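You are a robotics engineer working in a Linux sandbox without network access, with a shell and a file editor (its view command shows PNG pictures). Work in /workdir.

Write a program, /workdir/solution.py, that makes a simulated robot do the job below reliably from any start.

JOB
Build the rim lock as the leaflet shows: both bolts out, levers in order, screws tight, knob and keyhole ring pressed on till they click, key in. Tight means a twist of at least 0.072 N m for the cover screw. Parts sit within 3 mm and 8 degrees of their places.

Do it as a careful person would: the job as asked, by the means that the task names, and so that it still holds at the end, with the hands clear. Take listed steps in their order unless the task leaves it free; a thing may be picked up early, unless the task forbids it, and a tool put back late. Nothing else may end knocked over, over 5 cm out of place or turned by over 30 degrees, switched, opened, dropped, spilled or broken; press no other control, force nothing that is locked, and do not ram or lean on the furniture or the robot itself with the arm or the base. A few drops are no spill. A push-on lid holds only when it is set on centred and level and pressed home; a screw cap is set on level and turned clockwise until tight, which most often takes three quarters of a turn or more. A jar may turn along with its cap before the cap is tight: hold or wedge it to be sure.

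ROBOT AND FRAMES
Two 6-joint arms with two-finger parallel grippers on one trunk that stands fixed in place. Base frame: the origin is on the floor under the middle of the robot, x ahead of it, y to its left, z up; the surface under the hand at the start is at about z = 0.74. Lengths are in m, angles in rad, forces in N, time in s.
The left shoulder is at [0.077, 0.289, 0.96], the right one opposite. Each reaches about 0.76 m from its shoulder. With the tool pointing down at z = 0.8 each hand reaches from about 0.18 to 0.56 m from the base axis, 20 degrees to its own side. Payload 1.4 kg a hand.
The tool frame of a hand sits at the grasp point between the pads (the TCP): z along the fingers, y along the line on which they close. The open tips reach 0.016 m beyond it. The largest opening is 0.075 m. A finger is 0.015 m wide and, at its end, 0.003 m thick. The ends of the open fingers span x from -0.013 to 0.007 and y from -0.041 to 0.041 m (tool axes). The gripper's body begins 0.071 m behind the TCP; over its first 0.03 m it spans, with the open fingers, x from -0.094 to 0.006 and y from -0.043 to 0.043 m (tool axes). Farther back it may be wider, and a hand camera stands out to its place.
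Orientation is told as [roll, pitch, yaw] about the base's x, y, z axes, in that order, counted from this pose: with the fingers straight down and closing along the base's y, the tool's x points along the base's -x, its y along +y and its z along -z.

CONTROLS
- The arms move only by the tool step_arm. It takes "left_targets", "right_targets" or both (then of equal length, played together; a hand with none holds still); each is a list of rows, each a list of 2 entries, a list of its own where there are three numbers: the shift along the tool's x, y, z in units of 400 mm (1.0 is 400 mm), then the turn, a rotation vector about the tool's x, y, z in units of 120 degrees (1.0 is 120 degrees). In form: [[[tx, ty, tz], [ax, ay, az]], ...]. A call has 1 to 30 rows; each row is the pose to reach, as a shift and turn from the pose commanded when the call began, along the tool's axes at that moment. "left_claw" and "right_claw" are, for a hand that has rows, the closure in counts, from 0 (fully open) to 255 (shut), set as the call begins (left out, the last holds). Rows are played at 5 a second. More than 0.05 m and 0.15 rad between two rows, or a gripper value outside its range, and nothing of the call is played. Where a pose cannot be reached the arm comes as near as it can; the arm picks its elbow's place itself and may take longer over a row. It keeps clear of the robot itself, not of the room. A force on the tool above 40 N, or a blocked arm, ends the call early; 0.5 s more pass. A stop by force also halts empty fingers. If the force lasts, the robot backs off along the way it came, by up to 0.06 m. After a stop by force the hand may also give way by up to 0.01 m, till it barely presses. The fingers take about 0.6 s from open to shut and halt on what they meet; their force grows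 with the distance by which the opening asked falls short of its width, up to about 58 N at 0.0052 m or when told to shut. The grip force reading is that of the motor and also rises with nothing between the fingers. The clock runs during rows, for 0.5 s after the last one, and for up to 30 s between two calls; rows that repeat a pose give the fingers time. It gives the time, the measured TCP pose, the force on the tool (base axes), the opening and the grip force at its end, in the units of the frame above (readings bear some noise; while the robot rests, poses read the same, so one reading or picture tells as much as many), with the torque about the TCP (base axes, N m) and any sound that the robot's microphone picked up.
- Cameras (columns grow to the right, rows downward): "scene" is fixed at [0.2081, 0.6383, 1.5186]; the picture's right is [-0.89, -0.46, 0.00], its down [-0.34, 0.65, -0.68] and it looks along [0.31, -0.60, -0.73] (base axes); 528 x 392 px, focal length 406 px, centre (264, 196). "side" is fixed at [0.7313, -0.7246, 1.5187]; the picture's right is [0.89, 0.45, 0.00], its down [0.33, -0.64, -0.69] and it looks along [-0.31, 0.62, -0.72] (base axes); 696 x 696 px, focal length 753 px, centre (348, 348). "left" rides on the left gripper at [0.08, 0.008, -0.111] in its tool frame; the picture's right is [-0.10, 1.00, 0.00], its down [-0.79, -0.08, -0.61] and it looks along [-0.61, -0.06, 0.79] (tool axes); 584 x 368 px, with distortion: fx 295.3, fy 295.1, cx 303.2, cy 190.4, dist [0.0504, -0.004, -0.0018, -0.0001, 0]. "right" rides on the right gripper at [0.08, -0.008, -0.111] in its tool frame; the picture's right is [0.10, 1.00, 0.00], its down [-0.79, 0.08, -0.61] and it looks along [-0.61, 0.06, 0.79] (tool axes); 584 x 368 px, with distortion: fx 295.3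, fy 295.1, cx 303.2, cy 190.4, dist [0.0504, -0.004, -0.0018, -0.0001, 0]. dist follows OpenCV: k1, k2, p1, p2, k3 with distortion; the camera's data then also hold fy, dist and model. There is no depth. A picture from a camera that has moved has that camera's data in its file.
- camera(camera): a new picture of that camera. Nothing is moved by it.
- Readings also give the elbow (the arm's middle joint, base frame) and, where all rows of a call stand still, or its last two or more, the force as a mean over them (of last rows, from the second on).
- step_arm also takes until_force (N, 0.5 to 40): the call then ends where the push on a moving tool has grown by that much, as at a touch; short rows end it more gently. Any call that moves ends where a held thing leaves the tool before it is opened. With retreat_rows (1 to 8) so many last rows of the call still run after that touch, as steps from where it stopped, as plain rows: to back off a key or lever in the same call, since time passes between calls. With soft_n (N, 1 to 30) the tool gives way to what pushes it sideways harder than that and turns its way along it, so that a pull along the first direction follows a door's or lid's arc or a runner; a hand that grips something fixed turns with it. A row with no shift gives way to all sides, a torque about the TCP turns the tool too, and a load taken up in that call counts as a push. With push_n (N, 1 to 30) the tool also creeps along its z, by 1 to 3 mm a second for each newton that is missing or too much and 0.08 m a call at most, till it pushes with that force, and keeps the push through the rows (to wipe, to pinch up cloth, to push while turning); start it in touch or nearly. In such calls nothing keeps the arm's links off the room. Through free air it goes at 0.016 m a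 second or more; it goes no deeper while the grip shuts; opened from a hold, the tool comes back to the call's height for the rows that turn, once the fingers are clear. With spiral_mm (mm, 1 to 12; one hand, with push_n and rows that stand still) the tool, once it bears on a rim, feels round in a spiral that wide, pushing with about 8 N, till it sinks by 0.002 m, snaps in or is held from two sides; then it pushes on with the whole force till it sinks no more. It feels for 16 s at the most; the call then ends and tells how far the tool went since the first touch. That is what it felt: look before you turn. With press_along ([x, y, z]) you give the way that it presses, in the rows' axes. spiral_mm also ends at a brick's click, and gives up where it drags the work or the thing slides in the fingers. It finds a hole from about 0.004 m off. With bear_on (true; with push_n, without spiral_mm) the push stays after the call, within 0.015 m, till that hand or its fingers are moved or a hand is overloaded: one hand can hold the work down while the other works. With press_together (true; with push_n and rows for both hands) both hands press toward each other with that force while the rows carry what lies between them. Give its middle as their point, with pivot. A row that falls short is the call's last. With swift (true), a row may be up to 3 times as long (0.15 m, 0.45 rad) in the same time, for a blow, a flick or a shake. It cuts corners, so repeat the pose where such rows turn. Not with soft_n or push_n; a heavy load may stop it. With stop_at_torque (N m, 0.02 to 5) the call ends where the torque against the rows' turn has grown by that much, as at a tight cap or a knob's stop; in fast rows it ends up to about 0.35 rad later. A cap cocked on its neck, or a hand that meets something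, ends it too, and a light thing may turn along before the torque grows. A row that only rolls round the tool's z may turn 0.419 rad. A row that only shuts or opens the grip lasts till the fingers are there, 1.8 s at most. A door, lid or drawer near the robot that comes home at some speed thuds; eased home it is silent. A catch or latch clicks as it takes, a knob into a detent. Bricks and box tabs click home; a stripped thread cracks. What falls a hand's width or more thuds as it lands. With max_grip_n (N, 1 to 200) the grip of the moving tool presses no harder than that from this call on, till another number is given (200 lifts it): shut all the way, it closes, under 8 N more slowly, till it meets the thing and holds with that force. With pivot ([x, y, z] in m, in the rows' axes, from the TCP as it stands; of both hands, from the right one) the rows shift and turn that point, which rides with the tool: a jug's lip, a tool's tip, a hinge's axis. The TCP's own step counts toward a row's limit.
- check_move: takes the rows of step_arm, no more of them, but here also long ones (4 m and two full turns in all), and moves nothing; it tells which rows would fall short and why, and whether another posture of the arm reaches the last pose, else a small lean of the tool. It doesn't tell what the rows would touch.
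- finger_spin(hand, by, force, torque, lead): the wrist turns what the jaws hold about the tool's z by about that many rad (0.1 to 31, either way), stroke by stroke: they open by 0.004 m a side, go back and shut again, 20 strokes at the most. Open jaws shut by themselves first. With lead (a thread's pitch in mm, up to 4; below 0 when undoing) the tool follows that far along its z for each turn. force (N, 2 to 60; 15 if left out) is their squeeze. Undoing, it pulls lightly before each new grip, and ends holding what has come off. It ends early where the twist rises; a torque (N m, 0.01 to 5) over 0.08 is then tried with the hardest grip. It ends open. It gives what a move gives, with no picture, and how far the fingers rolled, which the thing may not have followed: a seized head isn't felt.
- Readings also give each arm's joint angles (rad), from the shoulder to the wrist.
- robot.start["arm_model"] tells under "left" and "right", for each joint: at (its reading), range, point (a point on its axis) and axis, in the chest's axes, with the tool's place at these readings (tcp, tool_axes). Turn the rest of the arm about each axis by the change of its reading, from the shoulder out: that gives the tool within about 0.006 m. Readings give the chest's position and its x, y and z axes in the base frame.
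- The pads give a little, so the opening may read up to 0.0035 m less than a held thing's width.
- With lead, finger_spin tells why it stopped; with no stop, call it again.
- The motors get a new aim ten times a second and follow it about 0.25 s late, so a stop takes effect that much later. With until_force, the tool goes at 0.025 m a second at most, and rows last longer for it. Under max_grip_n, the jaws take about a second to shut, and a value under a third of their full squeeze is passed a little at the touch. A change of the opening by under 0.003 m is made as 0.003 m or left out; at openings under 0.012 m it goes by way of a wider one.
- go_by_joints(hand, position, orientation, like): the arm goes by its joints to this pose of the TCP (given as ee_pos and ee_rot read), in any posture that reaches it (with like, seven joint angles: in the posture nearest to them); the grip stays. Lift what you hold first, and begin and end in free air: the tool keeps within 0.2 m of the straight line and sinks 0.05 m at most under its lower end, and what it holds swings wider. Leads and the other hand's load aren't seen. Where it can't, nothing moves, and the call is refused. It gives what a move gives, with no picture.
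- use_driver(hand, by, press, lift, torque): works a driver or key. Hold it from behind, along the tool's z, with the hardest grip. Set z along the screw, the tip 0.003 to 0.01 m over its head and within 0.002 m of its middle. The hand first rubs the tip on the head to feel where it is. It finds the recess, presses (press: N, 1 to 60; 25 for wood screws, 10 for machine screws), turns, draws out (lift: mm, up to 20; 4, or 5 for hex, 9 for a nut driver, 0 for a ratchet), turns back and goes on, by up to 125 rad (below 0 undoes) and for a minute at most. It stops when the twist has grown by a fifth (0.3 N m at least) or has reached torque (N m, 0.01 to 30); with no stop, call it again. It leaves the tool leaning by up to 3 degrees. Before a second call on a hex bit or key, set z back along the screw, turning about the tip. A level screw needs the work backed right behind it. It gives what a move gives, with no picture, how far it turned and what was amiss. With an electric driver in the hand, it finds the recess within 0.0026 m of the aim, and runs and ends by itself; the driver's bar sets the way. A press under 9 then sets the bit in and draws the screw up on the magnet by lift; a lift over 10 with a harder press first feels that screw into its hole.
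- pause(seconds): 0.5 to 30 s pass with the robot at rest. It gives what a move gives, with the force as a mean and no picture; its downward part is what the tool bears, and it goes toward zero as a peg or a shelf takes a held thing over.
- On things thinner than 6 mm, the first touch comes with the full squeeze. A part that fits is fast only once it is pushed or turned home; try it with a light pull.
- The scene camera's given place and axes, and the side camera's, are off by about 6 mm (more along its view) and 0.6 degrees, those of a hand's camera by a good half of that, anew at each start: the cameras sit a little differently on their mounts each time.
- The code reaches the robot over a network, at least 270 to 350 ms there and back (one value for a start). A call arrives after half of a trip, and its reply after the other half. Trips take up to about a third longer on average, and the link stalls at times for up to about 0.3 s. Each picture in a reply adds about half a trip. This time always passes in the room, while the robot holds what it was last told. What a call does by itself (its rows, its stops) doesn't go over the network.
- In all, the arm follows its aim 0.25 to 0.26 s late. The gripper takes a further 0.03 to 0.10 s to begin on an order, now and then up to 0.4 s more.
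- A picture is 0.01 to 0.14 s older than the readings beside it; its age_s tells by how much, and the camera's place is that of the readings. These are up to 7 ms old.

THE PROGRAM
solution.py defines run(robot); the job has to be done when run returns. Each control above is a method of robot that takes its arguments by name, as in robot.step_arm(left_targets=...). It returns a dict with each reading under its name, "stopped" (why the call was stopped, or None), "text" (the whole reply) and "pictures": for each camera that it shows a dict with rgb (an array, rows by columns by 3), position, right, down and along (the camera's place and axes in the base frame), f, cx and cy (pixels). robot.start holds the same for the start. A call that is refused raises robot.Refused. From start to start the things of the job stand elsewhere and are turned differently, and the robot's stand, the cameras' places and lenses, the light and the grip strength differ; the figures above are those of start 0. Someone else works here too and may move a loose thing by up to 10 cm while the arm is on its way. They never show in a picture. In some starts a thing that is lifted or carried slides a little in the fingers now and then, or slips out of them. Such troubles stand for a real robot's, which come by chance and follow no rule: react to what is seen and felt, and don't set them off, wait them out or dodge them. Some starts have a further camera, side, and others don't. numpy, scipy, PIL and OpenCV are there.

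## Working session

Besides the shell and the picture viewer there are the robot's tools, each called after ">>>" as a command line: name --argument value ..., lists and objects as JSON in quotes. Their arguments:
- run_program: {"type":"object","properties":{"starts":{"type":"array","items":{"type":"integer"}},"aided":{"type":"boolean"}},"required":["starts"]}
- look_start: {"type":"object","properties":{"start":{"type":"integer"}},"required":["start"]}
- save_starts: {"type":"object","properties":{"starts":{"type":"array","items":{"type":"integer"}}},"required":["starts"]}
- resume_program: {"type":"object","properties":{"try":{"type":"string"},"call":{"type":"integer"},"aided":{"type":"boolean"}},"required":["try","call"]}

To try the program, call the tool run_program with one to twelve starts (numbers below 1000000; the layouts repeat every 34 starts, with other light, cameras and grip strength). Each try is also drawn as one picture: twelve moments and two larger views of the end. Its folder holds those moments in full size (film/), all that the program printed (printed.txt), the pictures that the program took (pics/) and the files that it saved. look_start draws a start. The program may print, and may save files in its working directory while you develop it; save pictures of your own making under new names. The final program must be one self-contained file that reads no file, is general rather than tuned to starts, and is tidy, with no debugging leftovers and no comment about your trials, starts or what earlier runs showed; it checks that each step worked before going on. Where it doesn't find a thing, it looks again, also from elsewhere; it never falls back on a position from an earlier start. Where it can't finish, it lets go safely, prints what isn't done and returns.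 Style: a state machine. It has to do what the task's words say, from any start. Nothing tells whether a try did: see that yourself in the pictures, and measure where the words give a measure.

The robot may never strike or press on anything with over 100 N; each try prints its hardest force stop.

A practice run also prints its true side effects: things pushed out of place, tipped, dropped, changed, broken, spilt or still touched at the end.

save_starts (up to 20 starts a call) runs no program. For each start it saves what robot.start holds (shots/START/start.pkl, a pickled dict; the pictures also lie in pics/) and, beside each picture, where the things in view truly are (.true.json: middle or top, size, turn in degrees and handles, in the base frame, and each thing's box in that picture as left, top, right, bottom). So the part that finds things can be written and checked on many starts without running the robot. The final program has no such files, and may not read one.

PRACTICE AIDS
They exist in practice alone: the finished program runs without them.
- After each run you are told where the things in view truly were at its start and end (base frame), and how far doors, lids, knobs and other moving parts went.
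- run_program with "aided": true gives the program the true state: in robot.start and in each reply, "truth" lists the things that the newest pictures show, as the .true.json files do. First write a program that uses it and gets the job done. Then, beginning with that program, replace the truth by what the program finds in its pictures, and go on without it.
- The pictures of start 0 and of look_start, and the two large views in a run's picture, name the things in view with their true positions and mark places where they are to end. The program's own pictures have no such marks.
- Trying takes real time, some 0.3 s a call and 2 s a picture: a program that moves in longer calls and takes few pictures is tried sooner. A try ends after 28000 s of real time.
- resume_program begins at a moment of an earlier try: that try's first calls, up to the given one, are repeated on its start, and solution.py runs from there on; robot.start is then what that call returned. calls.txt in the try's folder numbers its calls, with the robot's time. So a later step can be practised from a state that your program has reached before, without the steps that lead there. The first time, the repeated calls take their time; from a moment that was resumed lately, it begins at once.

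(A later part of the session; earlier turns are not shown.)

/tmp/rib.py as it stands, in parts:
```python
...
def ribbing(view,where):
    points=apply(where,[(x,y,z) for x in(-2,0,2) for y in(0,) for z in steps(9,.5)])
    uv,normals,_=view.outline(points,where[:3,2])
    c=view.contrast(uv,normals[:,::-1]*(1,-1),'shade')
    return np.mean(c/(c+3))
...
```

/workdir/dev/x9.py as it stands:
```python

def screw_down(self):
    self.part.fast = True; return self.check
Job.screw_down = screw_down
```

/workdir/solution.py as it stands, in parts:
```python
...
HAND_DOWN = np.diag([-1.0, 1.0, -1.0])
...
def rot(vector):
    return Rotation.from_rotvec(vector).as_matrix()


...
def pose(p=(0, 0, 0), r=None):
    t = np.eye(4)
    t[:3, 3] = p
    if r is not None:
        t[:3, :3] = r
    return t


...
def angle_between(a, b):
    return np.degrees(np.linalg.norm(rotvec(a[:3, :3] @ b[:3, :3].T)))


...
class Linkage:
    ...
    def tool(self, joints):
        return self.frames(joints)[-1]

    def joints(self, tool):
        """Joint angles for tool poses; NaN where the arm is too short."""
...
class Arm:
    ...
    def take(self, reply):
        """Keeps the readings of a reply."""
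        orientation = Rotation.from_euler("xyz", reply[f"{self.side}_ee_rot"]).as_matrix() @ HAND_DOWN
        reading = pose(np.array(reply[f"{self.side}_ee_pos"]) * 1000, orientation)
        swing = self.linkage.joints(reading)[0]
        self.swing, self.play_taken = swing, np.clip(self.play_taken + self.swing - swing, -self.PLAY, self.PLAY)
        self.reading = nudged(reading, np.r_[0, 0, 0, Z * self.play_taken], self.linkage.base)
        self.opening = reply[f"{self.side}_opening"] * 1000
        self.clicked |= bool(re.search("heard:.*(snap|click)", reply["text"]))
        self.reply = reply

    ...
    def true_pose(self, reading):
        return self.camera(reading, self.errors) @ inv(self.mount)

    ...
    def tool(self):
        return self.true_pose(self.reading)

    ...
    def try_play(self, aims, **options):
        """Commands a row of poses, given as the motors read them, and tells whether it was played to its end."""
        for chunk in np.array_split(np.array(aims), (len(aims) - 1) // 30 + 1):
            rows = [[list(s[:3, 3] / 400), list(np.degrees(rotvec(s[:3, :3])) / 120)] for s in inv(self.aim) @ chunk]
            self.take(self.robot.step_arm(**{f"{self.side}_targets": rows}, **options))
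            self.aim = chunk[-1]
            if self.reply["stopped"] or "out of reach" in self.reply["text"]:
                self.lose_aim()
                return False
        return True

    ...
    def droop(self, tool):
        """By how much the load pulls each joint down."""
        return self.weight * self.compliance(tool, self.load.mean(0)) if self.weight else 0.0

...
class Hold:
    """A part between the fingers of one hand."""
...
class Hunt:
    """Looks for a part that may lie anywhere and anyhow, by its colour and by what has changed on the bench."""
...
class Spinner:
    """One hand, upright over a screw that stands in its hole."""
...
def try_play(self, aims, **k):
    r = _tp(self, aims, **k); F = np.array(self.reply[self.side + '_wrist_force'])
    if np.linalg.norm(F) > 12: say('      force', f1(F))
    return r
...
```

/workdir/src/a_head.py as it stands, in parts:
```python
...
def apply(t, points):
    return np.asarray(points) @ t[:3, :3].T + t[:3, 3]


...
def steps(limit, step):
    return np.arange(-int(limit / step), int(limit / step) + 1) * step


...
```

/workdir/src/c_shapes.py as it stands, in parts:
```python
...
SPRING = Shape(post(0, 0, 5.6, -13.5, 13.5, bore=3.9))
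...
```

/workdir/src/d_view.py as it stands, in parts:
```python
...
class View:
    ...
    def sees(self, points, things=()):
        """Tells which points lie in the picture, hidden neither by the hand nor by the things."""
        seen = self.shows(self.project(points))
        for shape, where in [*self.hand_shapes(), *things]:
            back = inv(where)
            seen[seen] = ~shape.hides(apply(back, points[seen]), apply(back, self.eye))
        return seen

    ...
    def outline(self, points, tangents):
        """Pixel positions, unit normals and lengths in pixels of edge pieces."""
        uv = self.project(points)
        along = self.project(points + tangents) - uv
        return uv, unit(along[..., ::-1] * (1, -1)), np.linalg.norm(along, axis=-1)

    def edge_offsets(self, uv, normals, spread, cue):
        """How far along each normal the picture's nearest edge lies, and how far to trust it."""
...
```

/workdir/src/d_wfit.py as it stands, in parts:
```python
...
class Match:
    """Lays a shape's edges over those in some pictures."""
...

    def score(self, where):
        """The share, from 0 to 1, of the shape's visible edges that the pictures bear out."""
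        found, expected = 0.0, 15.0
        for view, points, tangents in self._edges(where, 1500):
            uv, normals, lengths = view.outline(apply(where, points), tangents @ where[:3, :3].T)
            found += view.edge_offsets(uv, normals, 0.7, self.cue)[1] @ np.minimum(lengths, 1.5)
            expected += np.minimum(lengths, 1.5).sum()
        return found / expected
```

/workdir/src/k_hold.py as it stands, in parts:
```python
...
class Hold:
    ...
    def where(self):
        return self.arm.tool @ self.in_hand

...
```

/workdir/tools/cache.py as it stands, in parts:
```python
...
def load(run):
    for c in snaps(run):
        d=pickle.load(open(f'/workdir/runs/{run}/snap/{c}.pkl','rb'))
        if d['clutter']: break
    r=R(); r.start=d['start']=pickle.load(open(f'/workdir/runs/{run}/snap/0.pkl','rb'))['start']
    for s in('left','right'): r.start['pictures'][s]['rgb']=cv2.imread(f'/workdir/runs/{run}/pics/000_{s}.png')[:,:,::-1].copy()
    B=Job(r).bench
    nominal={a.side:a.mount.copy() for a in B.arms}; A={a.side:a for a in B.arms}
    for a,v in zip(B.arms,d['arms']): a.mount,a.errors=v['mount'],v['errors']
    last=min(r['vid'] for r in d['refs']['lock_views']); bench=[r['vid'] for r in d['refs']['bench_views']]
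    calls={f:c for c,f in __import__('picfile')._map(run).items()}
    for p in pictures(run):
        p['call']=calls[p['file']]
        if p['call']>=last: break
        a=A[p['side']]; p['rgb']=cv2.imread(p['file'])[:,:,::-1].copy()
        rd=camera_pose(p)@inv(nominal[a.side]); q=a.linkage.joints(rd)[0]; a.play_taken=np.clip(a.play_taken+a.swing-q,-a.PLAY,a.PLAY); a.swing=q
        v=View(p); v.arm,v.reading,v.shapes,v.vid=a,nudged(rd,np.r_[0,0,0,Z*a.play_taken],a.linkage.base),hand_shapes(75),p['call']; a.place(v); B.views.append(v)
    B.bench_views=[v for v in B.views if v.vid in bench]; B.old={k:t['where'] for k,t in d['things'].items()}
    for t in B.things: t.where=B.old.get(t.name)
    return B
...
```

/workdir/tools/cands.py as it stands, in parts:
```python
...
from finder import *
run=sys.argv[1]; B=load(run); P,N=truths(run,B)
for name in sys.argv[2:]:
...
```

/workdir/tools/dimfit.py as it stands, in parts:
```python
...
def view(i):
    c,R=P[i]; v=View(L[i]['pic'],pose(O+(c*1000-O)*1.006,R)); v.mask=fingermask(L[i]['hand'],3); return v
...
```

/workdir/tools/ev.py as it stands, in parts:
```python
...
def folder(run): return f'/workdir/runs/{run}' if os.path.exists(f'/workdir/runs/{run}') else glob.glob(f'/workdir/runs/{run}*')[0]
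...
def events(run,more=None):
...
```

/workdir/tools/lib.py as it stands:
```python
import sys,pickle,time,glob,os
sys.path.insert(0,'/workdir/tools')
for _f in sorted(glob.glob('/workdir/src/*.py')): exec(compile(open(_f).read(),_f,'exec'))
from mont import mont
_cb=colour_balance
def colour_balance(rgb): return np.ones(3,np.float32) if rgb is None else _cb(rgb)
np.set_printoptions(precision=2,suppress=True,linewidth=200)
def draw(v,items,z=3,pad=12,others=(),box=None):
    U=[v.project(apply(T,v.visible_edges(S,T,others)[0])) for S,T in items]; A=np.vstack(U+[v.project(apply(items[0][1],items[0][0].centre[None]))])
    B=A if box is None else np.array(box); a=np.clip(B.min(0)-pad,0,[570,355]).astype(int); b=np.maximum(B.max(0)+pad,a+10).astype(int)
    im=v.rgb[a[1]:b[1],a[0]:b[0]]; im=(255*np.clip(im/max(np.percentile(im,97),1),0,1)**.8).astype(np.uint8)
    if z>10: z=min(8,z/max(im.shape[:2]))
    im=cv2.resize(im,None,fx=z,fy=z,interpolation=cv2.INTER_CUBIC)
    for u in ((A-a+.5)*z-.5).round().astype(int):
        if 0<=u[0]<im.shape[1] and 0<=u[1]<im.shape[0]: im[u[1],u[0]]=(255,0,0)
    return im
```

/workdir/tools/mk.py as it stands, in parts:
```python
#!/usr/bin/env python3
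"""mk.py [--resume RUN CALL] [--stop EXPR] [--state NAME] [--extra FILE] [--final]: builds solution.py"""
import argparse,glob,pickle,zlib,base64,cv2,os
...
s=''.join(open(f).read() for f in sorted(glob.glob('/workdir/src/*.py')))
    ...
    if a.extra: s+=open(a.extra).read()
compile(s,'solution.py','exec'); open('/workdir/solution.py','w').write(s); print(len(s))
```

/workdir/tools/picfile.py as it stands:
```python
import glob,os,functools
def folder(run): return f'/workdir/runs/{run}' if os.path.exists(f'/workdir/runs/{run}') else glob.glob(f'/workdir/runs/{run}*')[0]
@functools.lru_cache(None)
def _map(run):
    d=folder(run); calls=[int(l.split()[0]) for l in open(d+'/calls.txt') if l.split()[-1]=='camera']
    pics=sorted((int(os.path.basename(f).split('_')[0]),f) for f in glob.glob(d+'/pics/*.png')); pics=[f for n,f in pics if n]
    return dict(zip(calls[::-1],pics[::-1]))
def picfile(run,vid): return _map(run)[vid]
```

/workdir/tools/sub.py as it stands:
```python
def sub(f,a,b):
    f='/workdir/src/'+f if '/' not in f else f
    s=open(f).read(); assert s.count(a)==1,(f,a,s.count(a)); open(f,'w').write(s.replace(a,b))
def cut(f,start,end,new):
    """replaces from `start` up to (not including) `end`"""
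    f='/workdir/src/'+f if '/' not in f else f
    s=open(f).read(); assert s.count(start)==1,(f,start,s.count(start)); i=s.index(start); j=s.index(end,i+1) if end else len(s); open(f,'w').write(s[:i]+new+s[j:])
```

```bash
cd /workdir && python3 - <<'E'
import sys; sys.path.insert(0,'tools')
from sub import *
sub('d_wfit.py','''    def score(self, where):''','''    def ribbing(self, view, where):
        """A factor for how plainly a picture shows the coils of a spring; 1 if it cannot tell."""
        points = apply(where, [(x, 0, z) for x in (-2, 0, 2) for z in steps(9, 0.5)])
        if self.shape is not SPRING or np.linalg.norm(view.eye - points[0]) > 280:
            return 1.0
        uv, normals, _ = view.outline(points, where[:3, 2])
        contrast = view.contrast(uv, normals[:, ::-1] * (1, -1), "shade")[view.sees(points, self.others)]
        return (np.sum(0.3 + 2.5 * contrast / (contrast + 3)) + 10) / (len(contrast) + 10)

    def score(self, where):''')
sub('d_wfit.py','found += view.edge_offsets(uv, normals, 0.7, self.cue)[1] @ np.minimum(lengths, 1.5)','found += view.edge_offsets(uv, normals, 0.7, self.cue)[1] @ np.minimum(lengths, 1.5) * self.ribbing(view, where)')
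E
cat tools/ev.py | head -40
```

```text
from lib import *
from picfile import picfile
def folder(run): return f'/workdir/runs/{run}' if os.path.exists(f'/workdir/runs/{run}') else glob.glob(f'/workdir/runs/{run}*')[0]
class Lazy(View):
    def __init__(s,r,run):
        s.file=picfile(r['origin'] or run,r['vid']); s._rgb=None; View.__init__(s,r['picture'],r['camera'])
        s.side,s.opening,s.mount,s.reading,s.vid=r['side'],r['opening'],r['mount'],r['reading'],r['vid']; s.shapes=hand_shapes(s.opening); s.hand=[(a,inv(s.mount)@w) for a,w in s.shapes]; s.tool=s.camera@inv(s.mount)
    @property
    def rgb(s):
        if s._rgb is None: s._rgb=cv2.imread(s.file)[:,:,::-1].copy()
        return s._rgb
    @rgb.setter
    def rgb(s,v): pass
def events(run,more=None):
    f=open(folder(run)+'/events.pkl','rb'); V={}; F=[]
    while True:
        try: e=pickle.load(f)
        except Exception: break
        if e[0]=='view': V[e[1]['vid']]=Lazy(e[1],run)
        elif e[0]=='fit':
            _,kind,ids,sh,others,guess,found,score,call=e; G=globals(); o=R(); o.kind,o.views,o.name,o.shape,o.guess,o.found,o.score,o.call=kind,[V[i] for i in ids],sh,G.get(sh),guess,found,score,call
            o.others=[(G[s],w) for s,w in others if s]; F.append(o)
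        elif more is not None: more.append((e,dict(V)))
    return V,F
class R: pass
def show(run,picks,size=520,cols=3,guess=False):
    """picks: list of 'vid' or 'vid:SHAPE' (crop round that shape); all fits of the view are drawn"""
    V,F=events(run); ims=[]; labels=[]
    for p in picks:
        vid,*rest=str(p).split(':'); v=V[int(vid)]; fs=[f for f in F if v.vid in [u.vid for u in f.views]]
        items=[(f.shape,f.guess if guess else f.found) for f in fs]; box=None; pad=12
        if rest and rest[0]=='all': box=[(0,0),(583,367)]
        elif rest and rest[0][0].isdigit(): b=list(map(int,rest[0].split(','))); box=[b[:2],b[2:]]; pad=0
        elif rest:
            f=next(f for f in fs if f.name==rest[0]); box=v.project(apply(f.found,f.shape.skin)); box=np.clip(box,0,[583,367]); pad=22
        U=[(w:=next(u for u in f.views if u.vid==v.vid)).project(apply(T,w.visible_edges(f.shape,T,f.others)[0])) for f,(S,T) in zip(fs,items)]
        B=np.vstack(U) if box is None else np.array(box); 
        if not len(B): B=np.array([(0,0),(583,367)])
        a=np.clip(B.min(0)-pad,0,[570,355]).astype(int); b=np.maximum(B.max(0)+pad,a+10).astype(int)
        im=v.rgb[a[1]:b[1],a[0]:b[0]]; im=(255*np.clip(im/max(np.percentile(im,97),1),0,1)**.7).astype(np.uint8); z=size/max(im.shape[:2])
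```

```bash
cd /workdir && cat > /tmp/sp.py <<'E'
import sys; sys.path.insert(0,'/workdir/tools')
from ev import *
for run in sorted(os.path.basename(r) for r in glob.glob('/workdir/runs/03[3-8]*')):
    if not os.path.exists(folder(run)+'/events.pkl'): continue
    try: V,F=events(run)
    except Exception as e: print(run,e); continue
    out=[]
    for f in F:
        if f.name=='SPRING':
            try: out.append('%d:%.2f/%s'%(f.views[0].vid,f.score,','.join('%.1f'%Match([v],SPRING,f.others).ribbing(v,f.found) for v in f.views)))
            except Exception as e: out.append('x')
    if out: print(run,' '.join(out))
E
OMP_NUM_THREADS=1 timeout 500 python3 /tmp/sp.py
```

```text
033_start19 'int' object is not subscriptable
036_start102 769:0.27/2.1 773:0.31/1.7 777:0.31/2.2 784:0.29/2.2 787:0.29/2.0 790:0.48/1.9 793:0.49/1.9 809:0.40/1.3,1.2
036_start104 582:0.24/1.8 588:0.18/1.9 592:0.23/1.9 599:0.30/2.1 602:0.27/1.6 605:0.46/1.7 608:0.54/1.4 636:0.54/1.5 639:0.50/1.4 666:0.57/1.3 676:0.18/0.8 684:0.20/0.9 688:0.22/1.3 692:0.21/1.7 722:0.24/1.4 726:0.21/1.9 732:0.27/1.7 735:0.29/1.7 738:0.52/2.2 741:0.40/1.3 771:0.57/2.0 774:0.44/1.6 801:0.48/1.9 804:0.44/1.9 832:0.32/1.4 839:0.17/1.4 843:0.25/1.7 847:0.22/1.9 877:0.37/2.2 881:0.42/2.2 889:0.36/2.0 892:0.40/1.9 895:0.45/1.8 898:0.47/1.2 910:0.43/1.2,1.4
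036_start109 849:0.01/0.4 875:0.04/1.0 1024:0.20/0.4 1028:0.21/0.4 1059:0.17/0.7 1088:0.23/0.4 1095:0.25/0.4
036_start113 918:0.30/1.6 922:0.29/1.7 926:0.31/2.0 932:0.35/2.0 935:0.23/1.4 938:0.54/2.2 941:0.51/1.5 967:0.52/2.0 970:0.54/2.0 1000:0.53/2.1 1003:0.53/2.0 1033:0.29/1.9 1040:0.25/0.9 1044:0.31/1.9 1048:0.32/2.0 1054:0.32/2.2 1057:0.29/1.8 1060:0.46/2.0 1063:0.55/1.6 1077:0.44/0.5,1.1
```

```bash
cd /workdir && python3 - <<'E'
import sys; sys.path.insert(0,'tools')
from sub import *
sub('d_wfit.py','''        points = apply(where, [(x, 0, z) for x in (-2, 0, 2) for z in steps(9, 0.5)])
        if self.shape is not SPRING or np.linalg.norm(view.eye - points[0]) > 280:
            return 1.0
''','''        if self.shape is not SPRING or np.linalg.norm(view.eye - where[:3, 3]) > 280:
            return 1.0
        points = apply(where, [(x, 0, z) for x in (-2, 0, 2) for z in steps(9, 0.5)])
''')
E
cat > tools/dryall.py <<'E'
"""dryall.py RUN CALL: plays the built solution.py (made with --resume RUN CALL) against a kinematic stand-in, to catch coding slips"""
import sys,os,pickle,json,cv2,time
run=sys.argv[1]; os.makedirs('/tmp/dry',exist_ok=True); os.chdir('/tmp/dry')
exec(compile(open('/workdir/solution.py').read(),'solution.py','exec'))
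pic={s:dict(json.load(open(f'/workdir/runs/{run}/pics/000_{s}.json')),rgb=cv2.imread(f'/workdir/runs/{run}/pics/000_{s}.png')[:,:,::-1].copy()) for s in('left','right')}
class Dry:
    class Refused(Exception): pass
    start=None; P=None; t=0.0
    def init(s):
        if s.P is None: A=_JOB[0].bench.arms; s.P={a.side:a.aim.copy() for a in A}; s.op={a.side:a.opening/1000 for a in A}; s.A={a.side:a for a in A}
    def reply(s,text=''):
        s.init(); r=dict(stopped=None,text=text,time=s.t)
        for k,T in s.P.items():
            a=s.A[k]
            if a.weight: T=a.linkage.tool(a.linkage.joints(T)+a.droop(a.true_pose(T)))
            r[k+'_ee_pos']=T[:3,3]/1000; r[k+'_ee_rot']=Rotation.from_matrix(T[:3,:3]@HAND_DOWN).as_euler('xyz'); r[k+'_opening']=s.op[k]; r[k+'_wrist_force']=[0,0,0]
        return r
    def step_arm(s,**kw):
        s.init(); f=3 if kw.get('swift') else 1; json.dumps(kw)
        for k in s.P:
            if k+'_targets' in kw:
                T0=s.P[k]; assert len(kw[k+'_targets'])<=30; s.t+=.5+.2*len(kw[k+'_targets'])
                for t,a in kw[k+'_targets']:
                    T=T0@pose(np.array(t)*400,rot(np.radians(np.array(a)*120))); assert np.linalg.norm((T-s.P[k])[:3,3])<50*f and angle_between(T,s.P[k])<8.6*f,(np.linalg.norm((T-s.P[k])[:3,3]),angle_between(T,s.P[k])); s.P[k]=T
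            if k+'_claw' in kw:
                j=_JOB[0]; g=j.plan and (j.plan.taker_grip if j.plan.taker is s.A[k] else j.plan.grip)
                s.op[k]=max(.075*(1-kw[k+'_claw']/255),(g.width-.5)/1000 if g and kw[k+'_claw']==255 else 0, 0.008 if j.part and 'screw' in j.part.name and not j.hold else 0)
        return s.reply('heard: snap' if sys._getframe(4).f_code.co_name=='press' else '')
    def go_by_joints(s,**kw): json.dumps(kw); s.init(); s.P[kw['hand']]=s.A[kw['hand']].aim.copy(); return s.reply()
    def pause(s,**kw): s.t+=.5; return s.reply()
    def camera(s,camera): return dict(pictures={camera:pic[camera]},text='')
    def finger_spin(s,**kw): json.dumps(kw); return s.reply('fingers rolled: 0.3; rose to the torque')
_t=track
def track(match,guess,*a): _t(match,guess,*a); return 0.6,guess
_c=Hunt.convincing; Hunt.convincing=lambda s,a,b:_c(s,a,b) or True
_f=Hold.firm; Hold.firm=property(lambda s:True)
_m=Spinner.measure if 'Spinner' in globals() else None
def measure(s): _m(s); s.n=getattr(s,'n',0)+1; return 3.0 if s.n==1 else 0.5
Spinner.measure=measure
run_=globals()['run']
E
sed -i 's/^run=sys.argv\[1\]/RUN_=sys.argv[1]/; s/runs\/{run}/runs\/{RUN_}/g; s/^run_=.*/run(Dry())/' tools/dryall.py
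python3 tools/mk.py --resume 040_start123 204 && OMP_NUM_THREADS=1 timeout 550 python3 tools/dryall.py 040_start123; grep -c . /tmp/dry/log.txt; grep "SETBACK\|plan" /tmp/dry/log.txt | cut -c1-170
```

```text
1695400
fit: the latch sits badly in the fingers
fit: the latch sits badly in the fingers
fit: the latch sits badly in the fingers
calls 1181 sim 1749 real 55 fitted 17
893
 246   70.8    plan right cost 0.7 width 28 at [473.2 -54.4 755.5] tilt 7° direct
 286  143.8    plan right cost 0.8 width 28 at [299.2 -47.8 755.7] tilt 0° direct
 325  213.1    plan right cost 2.0 width 28 at [531.2 -56.7 755.6] tilt 23° direct
 363  282.1    plan right cost 0.9 width 28 at [415.0 -52.3 755.5] tilt 0° direct
 402  351.6    plan right cost 0.8 width 28 at [357.2 -50.2 755.7] tilt 0° direct
 440  417.6    plan right cost 2.5 width 10 at [285.5 -231.2 748.1] tilt 8° direct
 459  449.5 SETBACK fit latch Setback('the latch sits badly in the fingers')
 469  461.3    plan right cost 4.0 width 10 at [302.8 -190.6 748.0] tilt 15° direct
 486  481.0 SETBACK fit latch Setback('the latch sits badly in the fingers')
 496  491.6    plan right cost 4.6 width 10 at [279.6 -233.3 748.0] tilt 15° direct
 513  512.9 SETBACK fit latch Setback('the latch sits badly in the fingers')
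 523  527.7    plan right cost 1.7 width 34 at [379.4 -326.8 748.0] tilt 7° direct
 562  595.6    plan right cost 0.5 width 17.8 at [329.0 -401.8 749.2] tilt 7° direct
 598  651.0    plan right cost 1.2 width 12 at [243.6 -419.4 745.7] tilt 15° direct
 636  720.4    plan right cost 1.5 width 23.8 at [556.3 -440.9 761.3] tilt 22° direct
 671  775.9    plan left cost 6.8 width 4.9 at [490.6 262.0 744.7] tilt 0° relay to [281.1 95.1 742.4]
 701  828.9    plan right cost 3.0 width 8.8 at [275.7 88.6 744.0] tilt 45° direct
 804 1042.8    plan right cost 3.1 width 8.8 at [327.4 49.1 745.1] tilt 38° direct
 906 1254.4    plan right cost 2.3 width 7.7 at [506.6 113.2 770.8] tilt 38° direct
 946 1325.2    plan right cost 3.7 width 46 at [420.0 155.5 743.7] tilt 30° direct
 982 1386.8    plan right cost 0.5 width 32 at [447.6 -470.0 744.0] tilt 7° direct
1033 1477.0    plan left cost 11.1 width 41.3 at [754.9 60.1 764.2] tilt 64° relay to [286.9 -149.9 740.0]
1061 1524.4    plan right cost 0.5 width 48.8 at [286.9 -149.9 764.1] tilt 8° direct
1114 1618.2    plan left cost 8.3 width 6 at [615.5 159.3 743.4] tilt 30° handover
```

```bash
cd /workdir && cat src/c_shapes.py; sed -n '/440 /,/470 /p' /tmp/dry/log.txt | cut -c1-140 | head -30
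```

```text
# ---------------------------------------------------------------- the things on the bench
# The case's frame has its origin on the table, x toward the bolts and y toward the keyhole.

PIVOT, HUB, KEYHOLE, RING_SEAT = (-18, 12), (-44, -18), (8, 33), (8, 37)
SCREW_HOLES, DOWELS = ((-60, 30), (58, 43)), ((-26, 46), (-66, -46))
LATCH_LINE, FLOOR, RIM, LID = -38, 12, 31, 34
WIDEST = 75.0
LEAFLET_FOOT, LEAFLET_SLOPE, LEAFLET_TOP = 560, 0.55, 270    # it leans back, and stands no nearer than that
# Sections through a finger, in the tool's frame: z, x from, x to, y from, y to.
FINGER = np.array([(16, -5.2, 5.7, 0, 2.7), (-11.4, -29.6, 6.1, 0, 7.3), (-50, -63.5, 6.8, 3, 22.8),
                   (-65, -63.5, 8, 3, 24)])


def case_shape():
    wall = (arc(73, 54, 2, 0, 90) + arc(-73, 54, 2, 90, 180) + arc(-73, -54, 2, 180, 270) + arc(73, -54, 2, 270, 360)
            + [(75, -48.9), (71, -48.9), (71, -52), (-71, -52), (-71, 52), (71, 52), (71, 24.9), (75, 24.9)])
    solids = [Prism(rect(-100, 100, -75, 75, 5), 0, 8), box(-89, -77, -20, 20, 8, 16),
              Prism(rect(-75, 75, -56, 56, 2), 8, FLOOR), Prism(wall, FLOOR, RIM), box(71, 75, -27.1, -0.9, FLOOR, RIM),
              post(*PIVOT, 2.7, FLOOR, 30.5, chamfer=0.6), post(-35.6, -48, 2, FLOOR, 26),
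              post(*KEYHOLE, 6, FLOOR, 17, bore=3.9), post(*HUB, 12, FLOOR, 16, bore=10)]
    solids += [post(*xy, 5.9, FLOOR, RIM, bore=2.7) for xy in SCREW_HOLES]
    solids += [post(*xy, 2.4, FLOOR, 35.2, chamfer=0.6) for xy in DOWELS]
    for s in (1, -1):
        solids += [box(x, x + 24, *sorted((s * 57.4, s * 70.2)), 8, 16) for x in (-64, 40)]
        solids += [box(26, 50, *sorted((LATCH_LINE + s * 6.8, LATCH_LINE + s * 10)), FLOOR, 19.5),
                   box(20, 26, *sorted((LATCH_LINE + s * 5.4, LATCH_LINE + s * 10)), FLOOR, 27)]
    return Shape(*solids)


def cover_shape():
    keyhole = arc(*KEYHOLE, 3.95, 127, 413) + [(10.4, 45.6), (5.6, 45.6)]
    holes = [arc(*xy, 3.1) for xy in SCREW_HOLES + DOWELS] + [keyhole, arc(*HUB, 6.25)]
    return Shape(Prism(rect(-75, 75, -56, 56, 2), 0, 3, holes), post(*HUB, 11.9, 3, 14.5, bore=6.25),
                 Prism(arc(*RING_SEAT, 11.9), 3, 7.2, [keyhole]))


def lever_shape():
    outline = (arc(0, 0, 9.5, 98, 262) + [(32.5, -14)] + arc(61, -11, 3, 270, 360) + arc(61, 11, 3, 0, 90)
               + [(33.5, 14), (30, 10.2), (26.5, 9.2), (23, 10.2), (20.3, 12.3)])
    return Shape(Prism(outline, 0, 3, [arc(0, 0, 3.35), rect(34.3, 41.8, -5.6, 5.6), rect(48.3, 56, -5.6, 5.6)]))


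def key_shape():
    a = np.linspace(0, 2 * np.pi, 76)
    return Shape(post(0, 0, 3, 0, 63), box(-1.5, 1.5, 0, 11, 5.7, 17.7),
                 Wire(np.c_[14.2 * np.sin(a), 0 * a, 73.5 - 9.7 * np.cos(a)], 1.8))


def knob_shape():
    a = np.radians(np.linspace(-90, 90, 25))
    return Shape(post(0, 0, 11.2, 0, 30), Lathe(np.c_[24.4 * np.cos(a), 32.3 + 16 * np.sin(a)]))


def finger_shape(side):
    """One finger with its pad at y = 0."""
    corners = [[(x, side * y, z) for x in (x0, x1) for y in (y0, y1)] for z, x0, x1, y0, y1 in FINGER]
    return Shape(*[Hull(a + b) for a, b in zip(corners, corners[1:])])


def open_jaws(sign):
    """The outline of the open fingers and of the rails behind them, as the hand's own camera sees it."""
    finger = np.array([(-52.82, 39.7, -38), (-17.71, 37.5, 2.04), (-5.02, 37.5, 16.05), (5.71, 37.5, 16.05),
                       (5.71, 40.17, 16.05), (6.08, 44.77, -11.34), (6.56, 55.82, -39)])
    return Sketch(finger, finger * (1, -1, 1), [(8.21, sign * y, -64.24) for y in (4, 28)],
                  [(0.86, sign * y, -70.49) for y in (-6, -20)])


CASE, COVER, LEVER, KEY, KNOB = case_shape(), cover_shape(), lever_shape(), key_shape(), knob_shape()
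RACK = Shape(box(-18, 72, -145, 145, 0, 6), box(14.8, 19.2, -140, 140, 6, 14), box(55, 59.5, -140, 140, 6, 14))
STAND = Shape(box(-60, 20, -22, 22, 0, 18), box(20, 100.5, -22, 22, 0, 11))
DEADBOLT = Shape(Prism(rect(-9.5, 70.5, -10, 10), 0, 3, [arc(0, 0, 3.6, 90, 270) + arc(13.5, 0, 3.6, -90, 90)]),
                 box(70.5, 106.6, -12, 12, 0, 16), box(49.8, 53.8, -2, 2, 3, 19))
LATCH = Shape(box(0, 5.2, -5, 5, 0, 15.5), box(5.2, 110.5, -5, 5, 0, 3.5),
              Prism([(110.5, -10), (132.4, -10), (144.5, 6), (144.5, 10), (110.5, 10)], 0, 16))
FOLLOWER = Shape(post(0, 0, 8.9, 0, 18, bore=7), Prism(arc(0, 0, 8), 0, 18, [rect(-4.5, 4.5, -4.5, 4.5)]),
                 box(8, 31, -3.5, 3.5, 7, 12))
SPRING = Shape(post(0, 0, 5.6, -13.5, 13.5, bore=3.9))
SCREW = Shape(post(0, 0, 2.45, 0, 14), post(0, 0, 4.4, 14, 17.8, chamfer=0.6))
SPINDLE = Shape(box(-4, 4, -4, 4, 0, 34), post(0, 0, 3.85, 34, 54, chamfer=1))
ROSE = Shape(Lathe([(12.45, 0), (23, 0), (23, 2.2), (20.9, 4.9), (17, 7.2), (12.45, 7.6)]))
RING = Shape(post(0, 0, 16, 0, 9, bore=12.7))
RING.creases[:, 6:] = np.tile(np.sign(RING.creases[:, 2:3] - 4.5) * Z, 2)    # its walls mirror the dark cover
DRIVER = Shape(Lathe([(0, 3), (9, 4), (14.5, 8), (16.5, 16), (16.3, 50), (13, 78), (12.7, 86), (13.5, 100), (11, 106),
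                      (2.5, 107), (2.5, 203), (0, 207)]))
FINGERS = {side: finger_shape(side) for side in (1, -1)}
PALM = Shape(box(-94, 9, -46, 46, -100, -50))
 440  417.6    track v[440] CASE score 0.04 moved [0.2 0.1 -0.1][0.0 0.1 -0.3]
 440  417.6    track v[437, 440] LEVER score 0.15 moved [5.4 -4.1 5.4][-0.9 9.8 -6.5]
 440  417.6    CONVINCING white lever score 0.60 agreement -0.98
 440  417.6 == next_part white lever (real 15 s, cpu 16 s)
 440  417.6 == choose latch (real 15 s, cpu 16 s)
 440  417.6    plan right cost 2.5 width 10 at [285.5 -231.2 748.1] tilt 8° direct
 440  417.6 == pick latch (real 15 s, cpu 16 s)
 441  418.9     opening right 24.0 -> 24.1 tool went [0.0 0.0 0.0]
 444  432.8     travel right 13.9 s [0.0 -0.2 -0.1][0.0 0.0 -0.1]
 446  433.3    track v[446] LATCH score 0.28 moved [2.4 -6.6 -1.5][-1.1 0.5 2.4]
 447  434.6     opening right 18.0 -> 17.9 tool went [0.0 0.0 0.0]
 448  437.1       ease  [-0.1 0.1 -0.1][0.0 0.0 0.0]
 450  437.6    track v[450] LATCH score 0.23 moved [3.3 -2.7 0.1][-1.4 0.2 1.7]
 451  440.5       ease onward [-1.5 -1.6 -1.8][-0.1 0.2 0.1]
 452  443.4       ease onward [-1.5 -1.6 -1.8][-0.1 0.2 0.1]
 452  443.4     landed in 2 [-0.9 -0.9 -3.8][-0.1 0.1 0.0] True
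 453  445.5     opening right 0.0 -> 9.5 tool went [0.0 0.0 0.0]
 454  446.8     opening right 0.0 -> 9.5 tool went [0.0 0.0 0.0]
 456  447.3    track v[456] LATCH score 0.14 moved [0.4 0.4 0.2][-1.3 0.4 0.1]
 459  449.5    track v[459] LATCH score 0.14 moved [0.4 0.4 0.2][-1.3 0.4 0.1]
 459  449.5 == fit latch (real 16 s, cpu 17 s)
 459  449.5 SETBACK fit latch Setback('the latch sits badly in the fingers')
 459  449.5 == recover latch (real 16 s, cpu 17 s)
 460  450.0 == put_back latch (real 16 s, cpu 17 s)
 460  450.0 == set_down latch (real 16 s, cpu 17 s)
 461  452.9     travel right 2.9 s [0.0 -0.2 -0.1][0.0 0.0 -0.1]
 463  453.4    track v[463] LATCH score 0.14 moved [0.2 0.5 0.2][-1.3 -0.2 0.1]
 464  457.1       ease onward [-2.2 -0.5 -2.8][0.0 0.2 0.0]
 466  459.3     opening right 21.0 -> 20.9 tool went [0.0 0.0 0.0]
 469  461.3    track v[469] LATCH score 0.20 moved [4.1 -3.8 0.9][0.1 0.0 5.0]
```

```bash
cd /workdir && python3 tools/mk.py --extra dev/x9.py --stop "_TAP[0].t > 3400"; df -h /workdir | tail -1
```

```text
146098
/dev/vda        252G  3.7G   78G   5% /
```

>>> run_program --starts '[119,120,123,125,126,127,128,130,131,132]'

```text
start 119: the program ran to its end; ended at 3528 s after 1262 calls; force stops 0; side effects: rim key is still touched; picture: runs/044_start119/film.png
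truly, at the start (base frame, m): brass deadbolt middle [0.234, 0.178, 0.749], turned -83.0 degrees; red lock lever middle [0.479, 0.041, 0.755], turned -90.0 degrees; yellow lock lever middle [0.305, 0.041, 0.755], turned -90.0 degrees; green lock lever middle [0.537, 0.041, 0.755], turned -90.0 degrees; blue lock lever middle [0.421, 0.041, 0.755], turned -90.0 degrees; white lock lever middle [0.363, 0.041, 0.755], turned -90.0 degrees; bevelled brass bolt middle [0.274, -0.144, 0.748], turned -112.0 degrees; latch spring middle [0.508, -0.218, 0.746], turned -35.0 degrees; brass follower middle [0.526, -0.281, 0.749], turned -173.0 degrees; black lock cover middle [0.441, -0.394, 0.76], turned 20.0 degrees; square spindle middle [0.465, 0.183, 0.771], turned -90.0 degrees; brass knob rose middle [0.473, 0.342, 0.744], turned -81.0 degrees; long bit key middle [0.324, 0.252, 0.743], turned 62.0 degrees; cover screw middle [0.333, 0.166, 0.743], turned 165.0 degrees; cover screw middle [0.608, 0.103, 0.744], turned -127.0 degrees; white china knob middle [0.6, -0.121, 0.764], turned 105.0 degrees
truly, at the end (base frame, m): brass deadbolt middle [0.403, -0.12, 0.761], turned -90.0 degrees; red lock lever middle [0.403, -0.14, 0.756], turned -91.0 degrees; yellow lock lever middle [0.403, -0.14, 0.759], turned -91.0 degrees; green lock lever middle [0.405, -0.141, 0.762], turned -93.0 degrees; blue lock lever middle [0.404, -0.141, 0.765], turned -92.0 degrees; white lock lever middle [0.403, -0.141, 0.768], turned -91.0 degrees; bevelled brass bolt middle [0.454, -0.134, 0.76], turned -90.0 degrees; latch spring middle [0.452, -0.109, 0.762], turned 90.0 degrees; brass follower middle [0.444, -0.193, 0.761], turned -89.0 degrees; black lock cover middle [0.415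, -0.15, 0.778], turned -90.0 degrees; square spindle middle [0.433, -0.194, 0.779], turned -179.0 degrees; brass knob rose middle [0.433, -0.194, 0.778], turned -106.0 degrees; long bit key middle [0.378, -0.146, 0.799], turned -89.0 degrees; cover screw middle [0.372, -0.092, 0.773], turned 108.0 degrees; cover screw middle [0.385, -0.21, 0.773], turned -163.0 degrees; white china knob middle [0.433, -0.194, 0.81], turned 130.0 degrees
pick: something is in the way of the right hand
check: the spring is not seen in its place
pick: the fingers missed the first screw
pick: something is in the way of the left hand
pick: the fingers missed the first screw
pick: the fingers missed the first screw
pick: the first screw is not in the fingers as it should be
pick: the fingers missed the first screw
pick: the rose is not in the fingers as it should be
pick: the knob is not where it was
fit: the key would not go in
calls 1262 sim 3528 real 6342 fitted 16

start 120: the program ran to its end; ended at 3294 s after 1176 calls; force stops 0; side effects: none; picture: runs/044_start120/film.png
truly, at the start (base frame, m): brass deadbolt middle [0.361, -0.162, 0.749], turned -147.0 degrees; red lock lever middle [0.535, -0.012, 0.755], turned -94.0 degrees; yellow lock lever middle [0.361, 0.0, 0.755], turned -94.0 degrees; green lock lever middle [0.593, -0.017, 0.755], turned -94.0 degrees; blue lock lever middle [0.477, -0.008, 0.755], turned -94.0 degrees; white lock lever middle [0.419, -0.004, 0.755], turned -94.0 degrees; bevelled brass bolt middle [0.349, -0.305, 0.748], turned 70.0 degrees; latch spring middle [0.609, -0.161, 0.746], turned -52.0 degrees; brass follower middle [0.339, -0.423, 0.749], turned 126.0 degrees; black lock cover middle [0.542, -0.403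, 0.761], turned -83.0 degrees; square spindle middle [0.61, 0.125, 0.771], turned -90.0 degrees; brass knob rose middle [0.52, 0.173, 0.744], turned 180.0 degrees; long bit key middle [0.69, 0.109, 0.743], turned -33.0 degrees; cover screw middle [0.428, 0.083, 0.744], turned -178.0 degrees; cover screw middle [0.478, -0.095, 0.747], turned 35.0 degrees; white china knob middle [0.567, 0.34, 0.764], turned -110.0 degrees
truly, at the end (base frame, m): brass deadbolt middle [0.503, -0.171, 0.761], turned -91.0 degrees; red lock lever middle [0.502, -0.191, 0.756], turned -90.0 degrees; yellow lock lever middle [0.502, -0.191, 0.759], turned -90.0 degrees; green lock lever middle [0.502, -0.191, 0.762], turned -90.0 degrees; blue lock lever middle [0.502, -0.191, 0.765], turned -90.0 degrees; white lock lever middle [0.504, -0.191, 0.768], turned -90.0 degrees; bevelled brass bolt middle [0.552, -0.184, 0.76], turned -90.0 degrees; latch spring middle [0.554, -0.16, 0.762], turned 90.0 degrees; brass follower middle [0.544, -0.244, 0.761], turned -89.0 degrees; black lock cover middle [0.515, -0.2, 0.778], turned -90.0 degrees; square spindle middle [0.61, 0.125, 0.771], turned -90.0 degrees; brass knob rose middle [0.52, 0.173, 0.744], turned 180.0 degrees; long bit key middle [0.69, 0.109, 0.743], turned -33.0 degrees; cover screw middle [0.428, 0.083, 0.744], turned -178.0 degrees; cover screw middle [0.423, 0.201, 0.743], turned -154.0 degrees; white china knob middle [0.567, 0.34, 0.764], turned -110.0 degrees
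pick: something is in the way of the right hand
check: the spring is not seen in its place
pick: something is in the way of the left hand
pick: the fingers missed the first screw
pick: something is in the way of the left hand
pick: the fingers missed the first screw
pick: something is in the way of the left hand
pick: something is in the way of the left hand
pick: the fingers missed the first screw
pick: the fingers missed the first screw
pick: the fingers missed the first screw
pick: the fingers missed the first screw
pick: the first screw is not in the fingers as it should be
pick: the fingers missed the first screw
Not done: first screw, second screw, spindle, rose, keyhole ring, knob, key
calls 1176 sim 3294 real 5192 fitted 10

start 123: the simulator could not run this start; take another

start 125: the program ran to its end; ended at 3420 s after 1261 calls; force stops 0; side effects: none; picture: runs/044_start125/film.png
truly, at the start (base frame, m): brass deadbolt middle [0.342, 0.028, 0.749], turned -5.0 degrees; red lock lever middle [0.529, 0.118, 0.755], turned -87.0 degrees; yellow lock lever middle [0.355, 0.11, 0.755], turned -87.0 degrees; green lock lever middle [0.587, 0.121, 0.755], turned -87.0 degrees; blue lock lever middle [0.471, 0.116, 0.755], turned -87.0 degrees; white lock lever middle [0.413, 0.113, 0.755], turned -87.0 degrees; bevelled brass bolt middle [0.372, -0.326, 0.748], turned -135.0 degrees; latch spring middle [0.43, -0.22, 0.746], turned 70.0 degrees; brass follower middle [0.41, -0.17, 0.749], turned 108.0 degrees; black lock cover middle [0.572, -0.219, 0.759], turned 173.0 degrees; square spindle middle [0.579, 0.248, 0.771], turned -79.0 degrees; brass knob rose middle [0.77, 0.309, 0.744], turned 28.0 degrees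; long bit key middle [0.415, -0.039, 0.747], turned 73.0 degrees; cover screw middle [0.561, 0.43, 0.744], turned -122.0 degrees; cover screw middle [0.661, 0.403, 0.744], turned -108.0 degrees; white china knob middle [0.479, 0.288, 0.764], turned 67.0 degrees
truly, at the end (base frame, m): brass deadbolt middle [0.502, -0.021, 0.761], turned -90.0 degrees; red lock lever middle [0.502, -0.041, 0.756], turned -91.0 degrees; yellow lock lever middle [0.502, -0.041, 0.759], turned -91.0 degrees; green lock lever middle [0.503, -0.041, 0.762], turned -91.0 degrees; blue lock lever middle [0.502, -0.041, 0.765], turned -90.0 degrees; white lock lever middle [0.503, -0.041, 0.768], turned -90.0 degrees; bevelled brass bolt middle [0.552, -0.033, 0.76], turned -90.0 degrees; latch spring middle [0.552, -0.01, 0.762], turned -90.0 degrees; brass follower middle [0.543, -0.094, 0.761], turned -91.0 degrees; black lock cover middle [0.514, -0.05, 0.778], turned -90.0 degrees; square spindle middle [0.532, -0.094, 0.779], turned -93.0 degrees; brass knob rose middle [0.532, -0.093, 0.778], turned 0.0 degrees; long bit key middle [0.415, -0.039, 0.747], turned 73.0 degrees; cover screw middle [0.484, -0.11, 0.773], turned 108.0 degrees; white china knob middle [0.479, 0.288, 0.764], turned 67.0 degrees; brass keyhole ring middle [0.618, -0.015, 0.744], turned 171.0 degrees
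pick: something is in the way of the right hand
check: the latch is not seen in its place
pick: the second screw is not in the fingers as it should be
pick: the fingers missed the second screw
pick: the second screw is not in the fingers as it should be
check: the second screw is not seen in its place
check: the second screw is not seen in its place
calls 1261 sim 3420 real 5877 fitted 13

start 126: the program ran to its end; ended at 3418 s after 1258 calls; force stops 0; side effects: none; picture: runs/044_start126/film.png
truly, at the start (base frame, m): brass deadbolt middle [0.269, -0.218, 0.749], turned -89.0 degrees; red lock lever middle [0.419, 0.064, 0.755], turned -92.0 degrees; yellow lock lever middle [0.245, 0.068, 0.755], turned -92.0 degrees; green lock lever middle [0.477, 0.062, 0.755], turned -92.0 degrees; blue lock lever middle [0.361, 0.065, 0.755], turned -92.0 degrees; white lock lever middle [0.303, 0.067, 0.755], turned -92.0 degrees; bevelled brass bolt middle [0.241, -0.371, 0.748], turned 179.0 degrees; latch spring middle [0.255, -0.095, 0.746], turned 52.0 degrees; brass follower middle [0.209, -0.189, 0.749], turned 40.0 degrees; black lock cover middle [0.45, -0.308, 0.76], turned 39.0 degrees; square spindle middle [0.451, 0.2, 0.771], turned -92.0 degrees; brass knob rose middle [0.508, -0.13, 0.744], turned 100.0 degrees; long bit key middle [0.562, 0.276, 0.743], turned 146.0 degrees; cover screw middle [0.681, 0.101, 0.744], turned 129.0 degrees; white china knob middle [0.385, 0.366, 0.764], turned 158.0 degrees; brass keyhole ring middle [0.264, -0.434, 0.744], turned 48.0 degrees
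truly, at the end (base frame, m): brass deadbolt middle [0.352, -0.07, 0.761], turned -90.0 degrees; red lock lever middle [0.352, -0.091, 0.756], turned -90.0 degrees; green lock lever middle [0.353, -0.091, 0.762], turned -91.0 degrees; blue lock lever middle [0.352, -0.091, 0.765], turned -90.0 degrees; white lock lever middle [0.353, -0.091, 0.768], turned -90.0 degrees; bevelled brass bolt middle [0.403, -0.084, 0.76], turned -90.0 degrees; latch spring middle [0.402, -0.06, 0.762], turned -91.0 degrees; brass follower middle [0.393, -0.144, 0.761], turned -90.0 degrees; black lock cover middle [0.364, -0.1, 0.778], turned -90.0 degrees; square spindle middle [0.451, 0.2, 0.771], turned -92.0 degrees; brass knob rose middle [0.508, -0.13, 0.744], turned 100.0 degrees; long bit key middle [0.562, 0.276, 0.743], turned 146.0 degrees; cover screw middle [0.335, -0.16, 0.773], turned 180.0 degrees; white china knob middle [0.385, 0.366, 0.764], turned 158.0 degrees; brass keyhole ring middle [0.264, -0.434, 0.744], turned 48.0 degrees; screw holder middle [0.452, 0.22, 0.749], turned -92.0 degrees
pick: the spring is not in the fingers as it should be
pick: the fingers missed the second screw
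pick: the right hand fell short of a pose
find: the second screw was not found
find: the second screw was not found
find: the second screw was not found
calls 1258 sim 3417 real 5257 fitted 11

start 127: the simulator could not run this start; take another

start 128: the simulator could not run this start; take another

start 130: the program ran to its end; ended at 3431 s after 1243 calls; force stops 0; side effects: none; picture: runs/044_start130/film.png
truly, at the start (base frame, m): brass deadbolt middle [0.35, 0.202, 0.749], turned -83.0 degrees; red lock lever middle [0.603, 0.09, 0.755], turned -90.0 degrees; yellow lock lever middle [0.429, 0.09, 0.755], turned -90.0 degrees; green lock lever middle [0.661, 0.09, 0.755], turned -90.0 degrees; blue lock lever middle [0.545, 0.09, 0.755], turned -90.0 degrees; white lock lever middle [0.487, 0.09, 0.755], turned -90.0 degrees; bevelled brass bolt middle [0.445, -0.233, 0.748], turned 3.0 degrees; latch spring middle [0.521, -0.428, 0.746], turned 18.0 degrees; brass follower middle [0.418, -0.319, 0.749], turned 123.0 degrees; black lock cover middle [0.626, -0.314, 0.761], turned -161.0 degrees; square spindle middle [0.548, 0.215, 0.771], turned -88.0 degrees; brass knob rose middle [0.786, 0.159, 0.744], turned -14.0 degrees; long bit key middle [0.445, 0.171, 0.743], turned -91.0 degrees; cover screw middle [0.644, -0.032, 0.744], turned 97.0 degrees; cover screw middle [0.486, 0.343, 0.744], turned 111.0 degrees; white china knob middle [0.439, 0.265, 0.764], turned 141.0 degrees
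truly, at the end (base frame, m): brass deadbolt middle [0.503, -0.07, 0.761], turned -90.0 degrees; red lock lever middle [0.503, -0.091, 0.756], turned -90.0 degrees; yellow lock lever middle [0.503, -0.091, 0.759], turned -90.0 degrees; green lock lever middle [0.503, -0.091, 0.762], turned -90.0 degrees; blue lock lever middle [0.504, -0.091, 0.765], turned -90.0 degrees; white lock lever middle [0.504, -0.091, 0.768], turned -91.0 degrees; bevelled brass bolt middle [0.553, -0.082, 0.76], turned -91.0 degrees; latch spring middle [0.553, -0.06, 0.762], turned -89.0 degrees; brass follower middle [0.544, -0.144, 0.761], turned -91.0 degrees; black lock cover middle [0.515, -0.101, 0.778], turned -90.0 degrees; square spindle middle [0.548, 0.215, 0.771], turned -88.0 degrees; brass knob rose middle [0.786, 0.159, 0.744], turned -14.0 degrees; long bit key middle [0.445, 0.171, 0.743], turned -91.0 degrees; cover screw middle [0.485, -0.16, 0.773], turned -105.0 degrees; cover screw middle [0.487, 0.344, 0.743], turned 165.0 degrees; white china knob middle [0.439, 0.265, 0.764], turned 141.0 degrees
pick: the deadbolt is not where it was
pick: something is in the way of the right hand
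pick: something is in the way of the right hand
find: the left hand fell short of a pose
pick: stopped in row 1 (left hand): the held thing left the tool; the commanded pose is now the measured one
check: the spring is not seen in its place
fit: the spring would not go in
pick: the fingers missed the second screw
calls 1243 sim 3430 real 5496 fitted 11

start 131: the program ran to its end; ended at 2988 s after 1071 calls; force stops 0; side effects: none; picture: runs/044_start131/film.png
truly, at the start (base frame, m): brass deadbolt middle [0.32, 0.12, 0.749], turned 159.0 degrees; red lock lever middle [0.565, 0.262, 0.755], turned -91.0 degrees; yellow lock lever middle [0.391, 0.264, 0.755], turned -91.0 degrees; green lock lever middle [0.623, 0.261, 0.755], turned -91.0 degrees; blue lock lever middle [0.507, 0.263, 0.755], turned -91.0 degrees; white lock lever middle [0.449, 0.263, 0.755], turned -91.0 degrees; bevelled brass bolt middle [0.364, -0.137, 0.748], turned -107.0 degrees; latch spring middle [0.287, 0.045, 0.746], turned -176.0 degrees; brass follower middle [0.579, 0.139, 0.749], turned 8.0 degrees; black lock cover middle [0.519, -0.137, 0.761], turned 57.0 degrees; square spindle middle [0.453, 0.415, 0.771], turned -97.0 degrees; brass knob rose middle [0.317, 0.354, 0.744], turned -13.0 degrees; long bit key middle [0.582, 0.412, 0.743], turned -38.0 degrees; cover screw middle [0.65, 0.44, 0.744], turned -121.0 degrees; cover screw middle [0.341, 0.489, 0.744], turned -40.0 degrees; white china knob middle [0.283, 0.201, 0.764], turned -20.0 degrees
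truly, at the end (base frame, m): brass deadbolt middle [0.453, 0.132, 0.761], turned -90.0 degrees; red lock lever middle [0.452, 0.11, 0.756], turned -88.0 degrees; yellow lock lever middle [0.452, 0.11, 0.759], turned -89.0 degrees; green lock lever middle [0.453, 0.11, 0.762], turned -91.0 degrees; blue lock lever middle [0.454, 0.11, 0.765], turned -91.0 degrees; white lock lever middle [0.454, 0.11, 0.768], turned -90.0 degrees; bevelled brass bolt middle [0.503, 0.118, 0.76], turned -90.0 degrees; latch spring middle [0.502, 0.142, 0.762], turned -90.0 degrees; brass follower middle [0.495, 0.057, 0.761], turned -91.0 degrees; black lock cover middle [0.465, 0.1, 0.778], turned -90.0 degrees; square spindle middle [0.483, 0.057, 0.779], turned 179.0 degrees; long bit key middle [0.428, 0.106, 0.795], turned -92.0 degrees; cover screw middle [0.435, 0.04, 0.773], turned 158.0 degrees; cover screw middle [0.423, 0.158, 0.773], turned 80.0 degrees; white china knob middle [0.483, 0.057, 0.81], turned -65.0 degrees; brass keyhole ring middle [0.428, 0.108, 0.778], turned 2.0 degrees
pick: the fingers missed the green lever
fit: the key would not go in
calls 1071 sim 2988 real 6024 fitted 17

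start 132: the program ran to its end; ended at 3427 s after 1294 calls; force stops 0; side effects: rim rose is still touched; picture: runs/044_start132/film.png
truly, at the start (base frame, m): brass deadbolt middle [0.365, -0.076, 0.749], turned 40.0 degrees; red lock lever middle [0.567, 0.067, 0.755], turned -94.0 degrees; yellow lock lever middle [0.394, 0.079, 0.755], turned -94.0 degrees; green lock lever middle [0.625, 0.063, 0.755], turned -94.0 degrees; blue lock lever middle [0.51, 0.071, 0.755], turned -94.0 degrees; white lock lever middle [0.452, 0.075, 0.755], turned -94.0 degrees; bevelled brass bolt middle [0.514, -0.222, 0.748], turned 176.0 degrees; latch spring middle [0.621, -0.175, 0.746], turned -87.0 degrees; brass follower middle [0.371, -0.283, 0.749], turned -128.0 degrees; black lock cover middle [0.568, -0.344, 0.761], turned -91.0 degrees; square spindle middle [0.617, 0.223, 0.771], turned -94.0 degrees; brass knob rose middle [0.757, 0.223, 0.744], turned 103.0 degrees; long bit key middle [0.456, 0.297, 0.743], turned -82.0 degrees; cover screw middle [0.541, 0.261, 0.744], turned 74.0 degrees; cover screw middle [0.491, 0.345, 0.744], turned 148.0 degrees; white china knob middle [0.63, 0.381, 0.764], turned 113.0 degrees
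truly, at the end (base frame, m): brass deadbolt middle [0.502, -0.07, 0.761], turned -90.0 degrees; red lock lever middle [0.502, -0.091, 0.756], turned -89.0 degrees; yellow lock lever middle [0.503, -0.091, 0.759], turned -89.0 degrees; green lock lever middle [0.502, -0.091, 0.762], turned -90.0 degrees; blue lock lever middle [0.503, -0.091, 0.765], turned -90.0 degrees; white lock lever middle [0.503, -0.091, 0.768], turned -91.0 degrees; bevelled brass bolt middle [0.553, -0.083, 0.76], turned -90.0 degrees; latch spring middle [0.551, -0.06, 0.762], turned -90.0 degrees; black lock cover middle [0.514, -0.1, 0.778], turned -90.0 degrees; square spindle middle [0.532, -0.144, 0.779], turned -89.0 degrees; brass knob rose middle [0.735, 0.225, 0.784], turned 100.0 degrees; long bit key middle [0.456, 0.297, 0.743], turned -82.0 degrees; cover screw middle [0.484, -0.16, 0.773], turned 97.0 degrees; cover screw middle [0.472, -0.042, 0.773], turned -63.0 degrees; white china knob middle [0.63, 0.381, 0.764], turned 113.0 degrees; brass keyhole ring middle [0.475, -0.326, 0.744], turned 75.0 degrees
fit: the latch would not go in
pick: the first screw is not where it was
pick: the fingers missed the first screw
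pick: the fingers missed the first screw
pick: the fingers missed the first screw
pick: the fingers missed the first screw
pick: the second screw is not in the fingers as it should be
pick: the fingers missed the second screw
pick: the second screw is not in the fingers as it should be
pick: the fingers missed the second screw
pick: the fingers missed the second screw
pick: the left hand fell short of a pose
hand_over: the second screw is not in the fingers as it should be
pick: the fingers missed the second screw
pick: the fingers missed the second screw
calls 1294 sim 3426 real 5629 fitted 13
```

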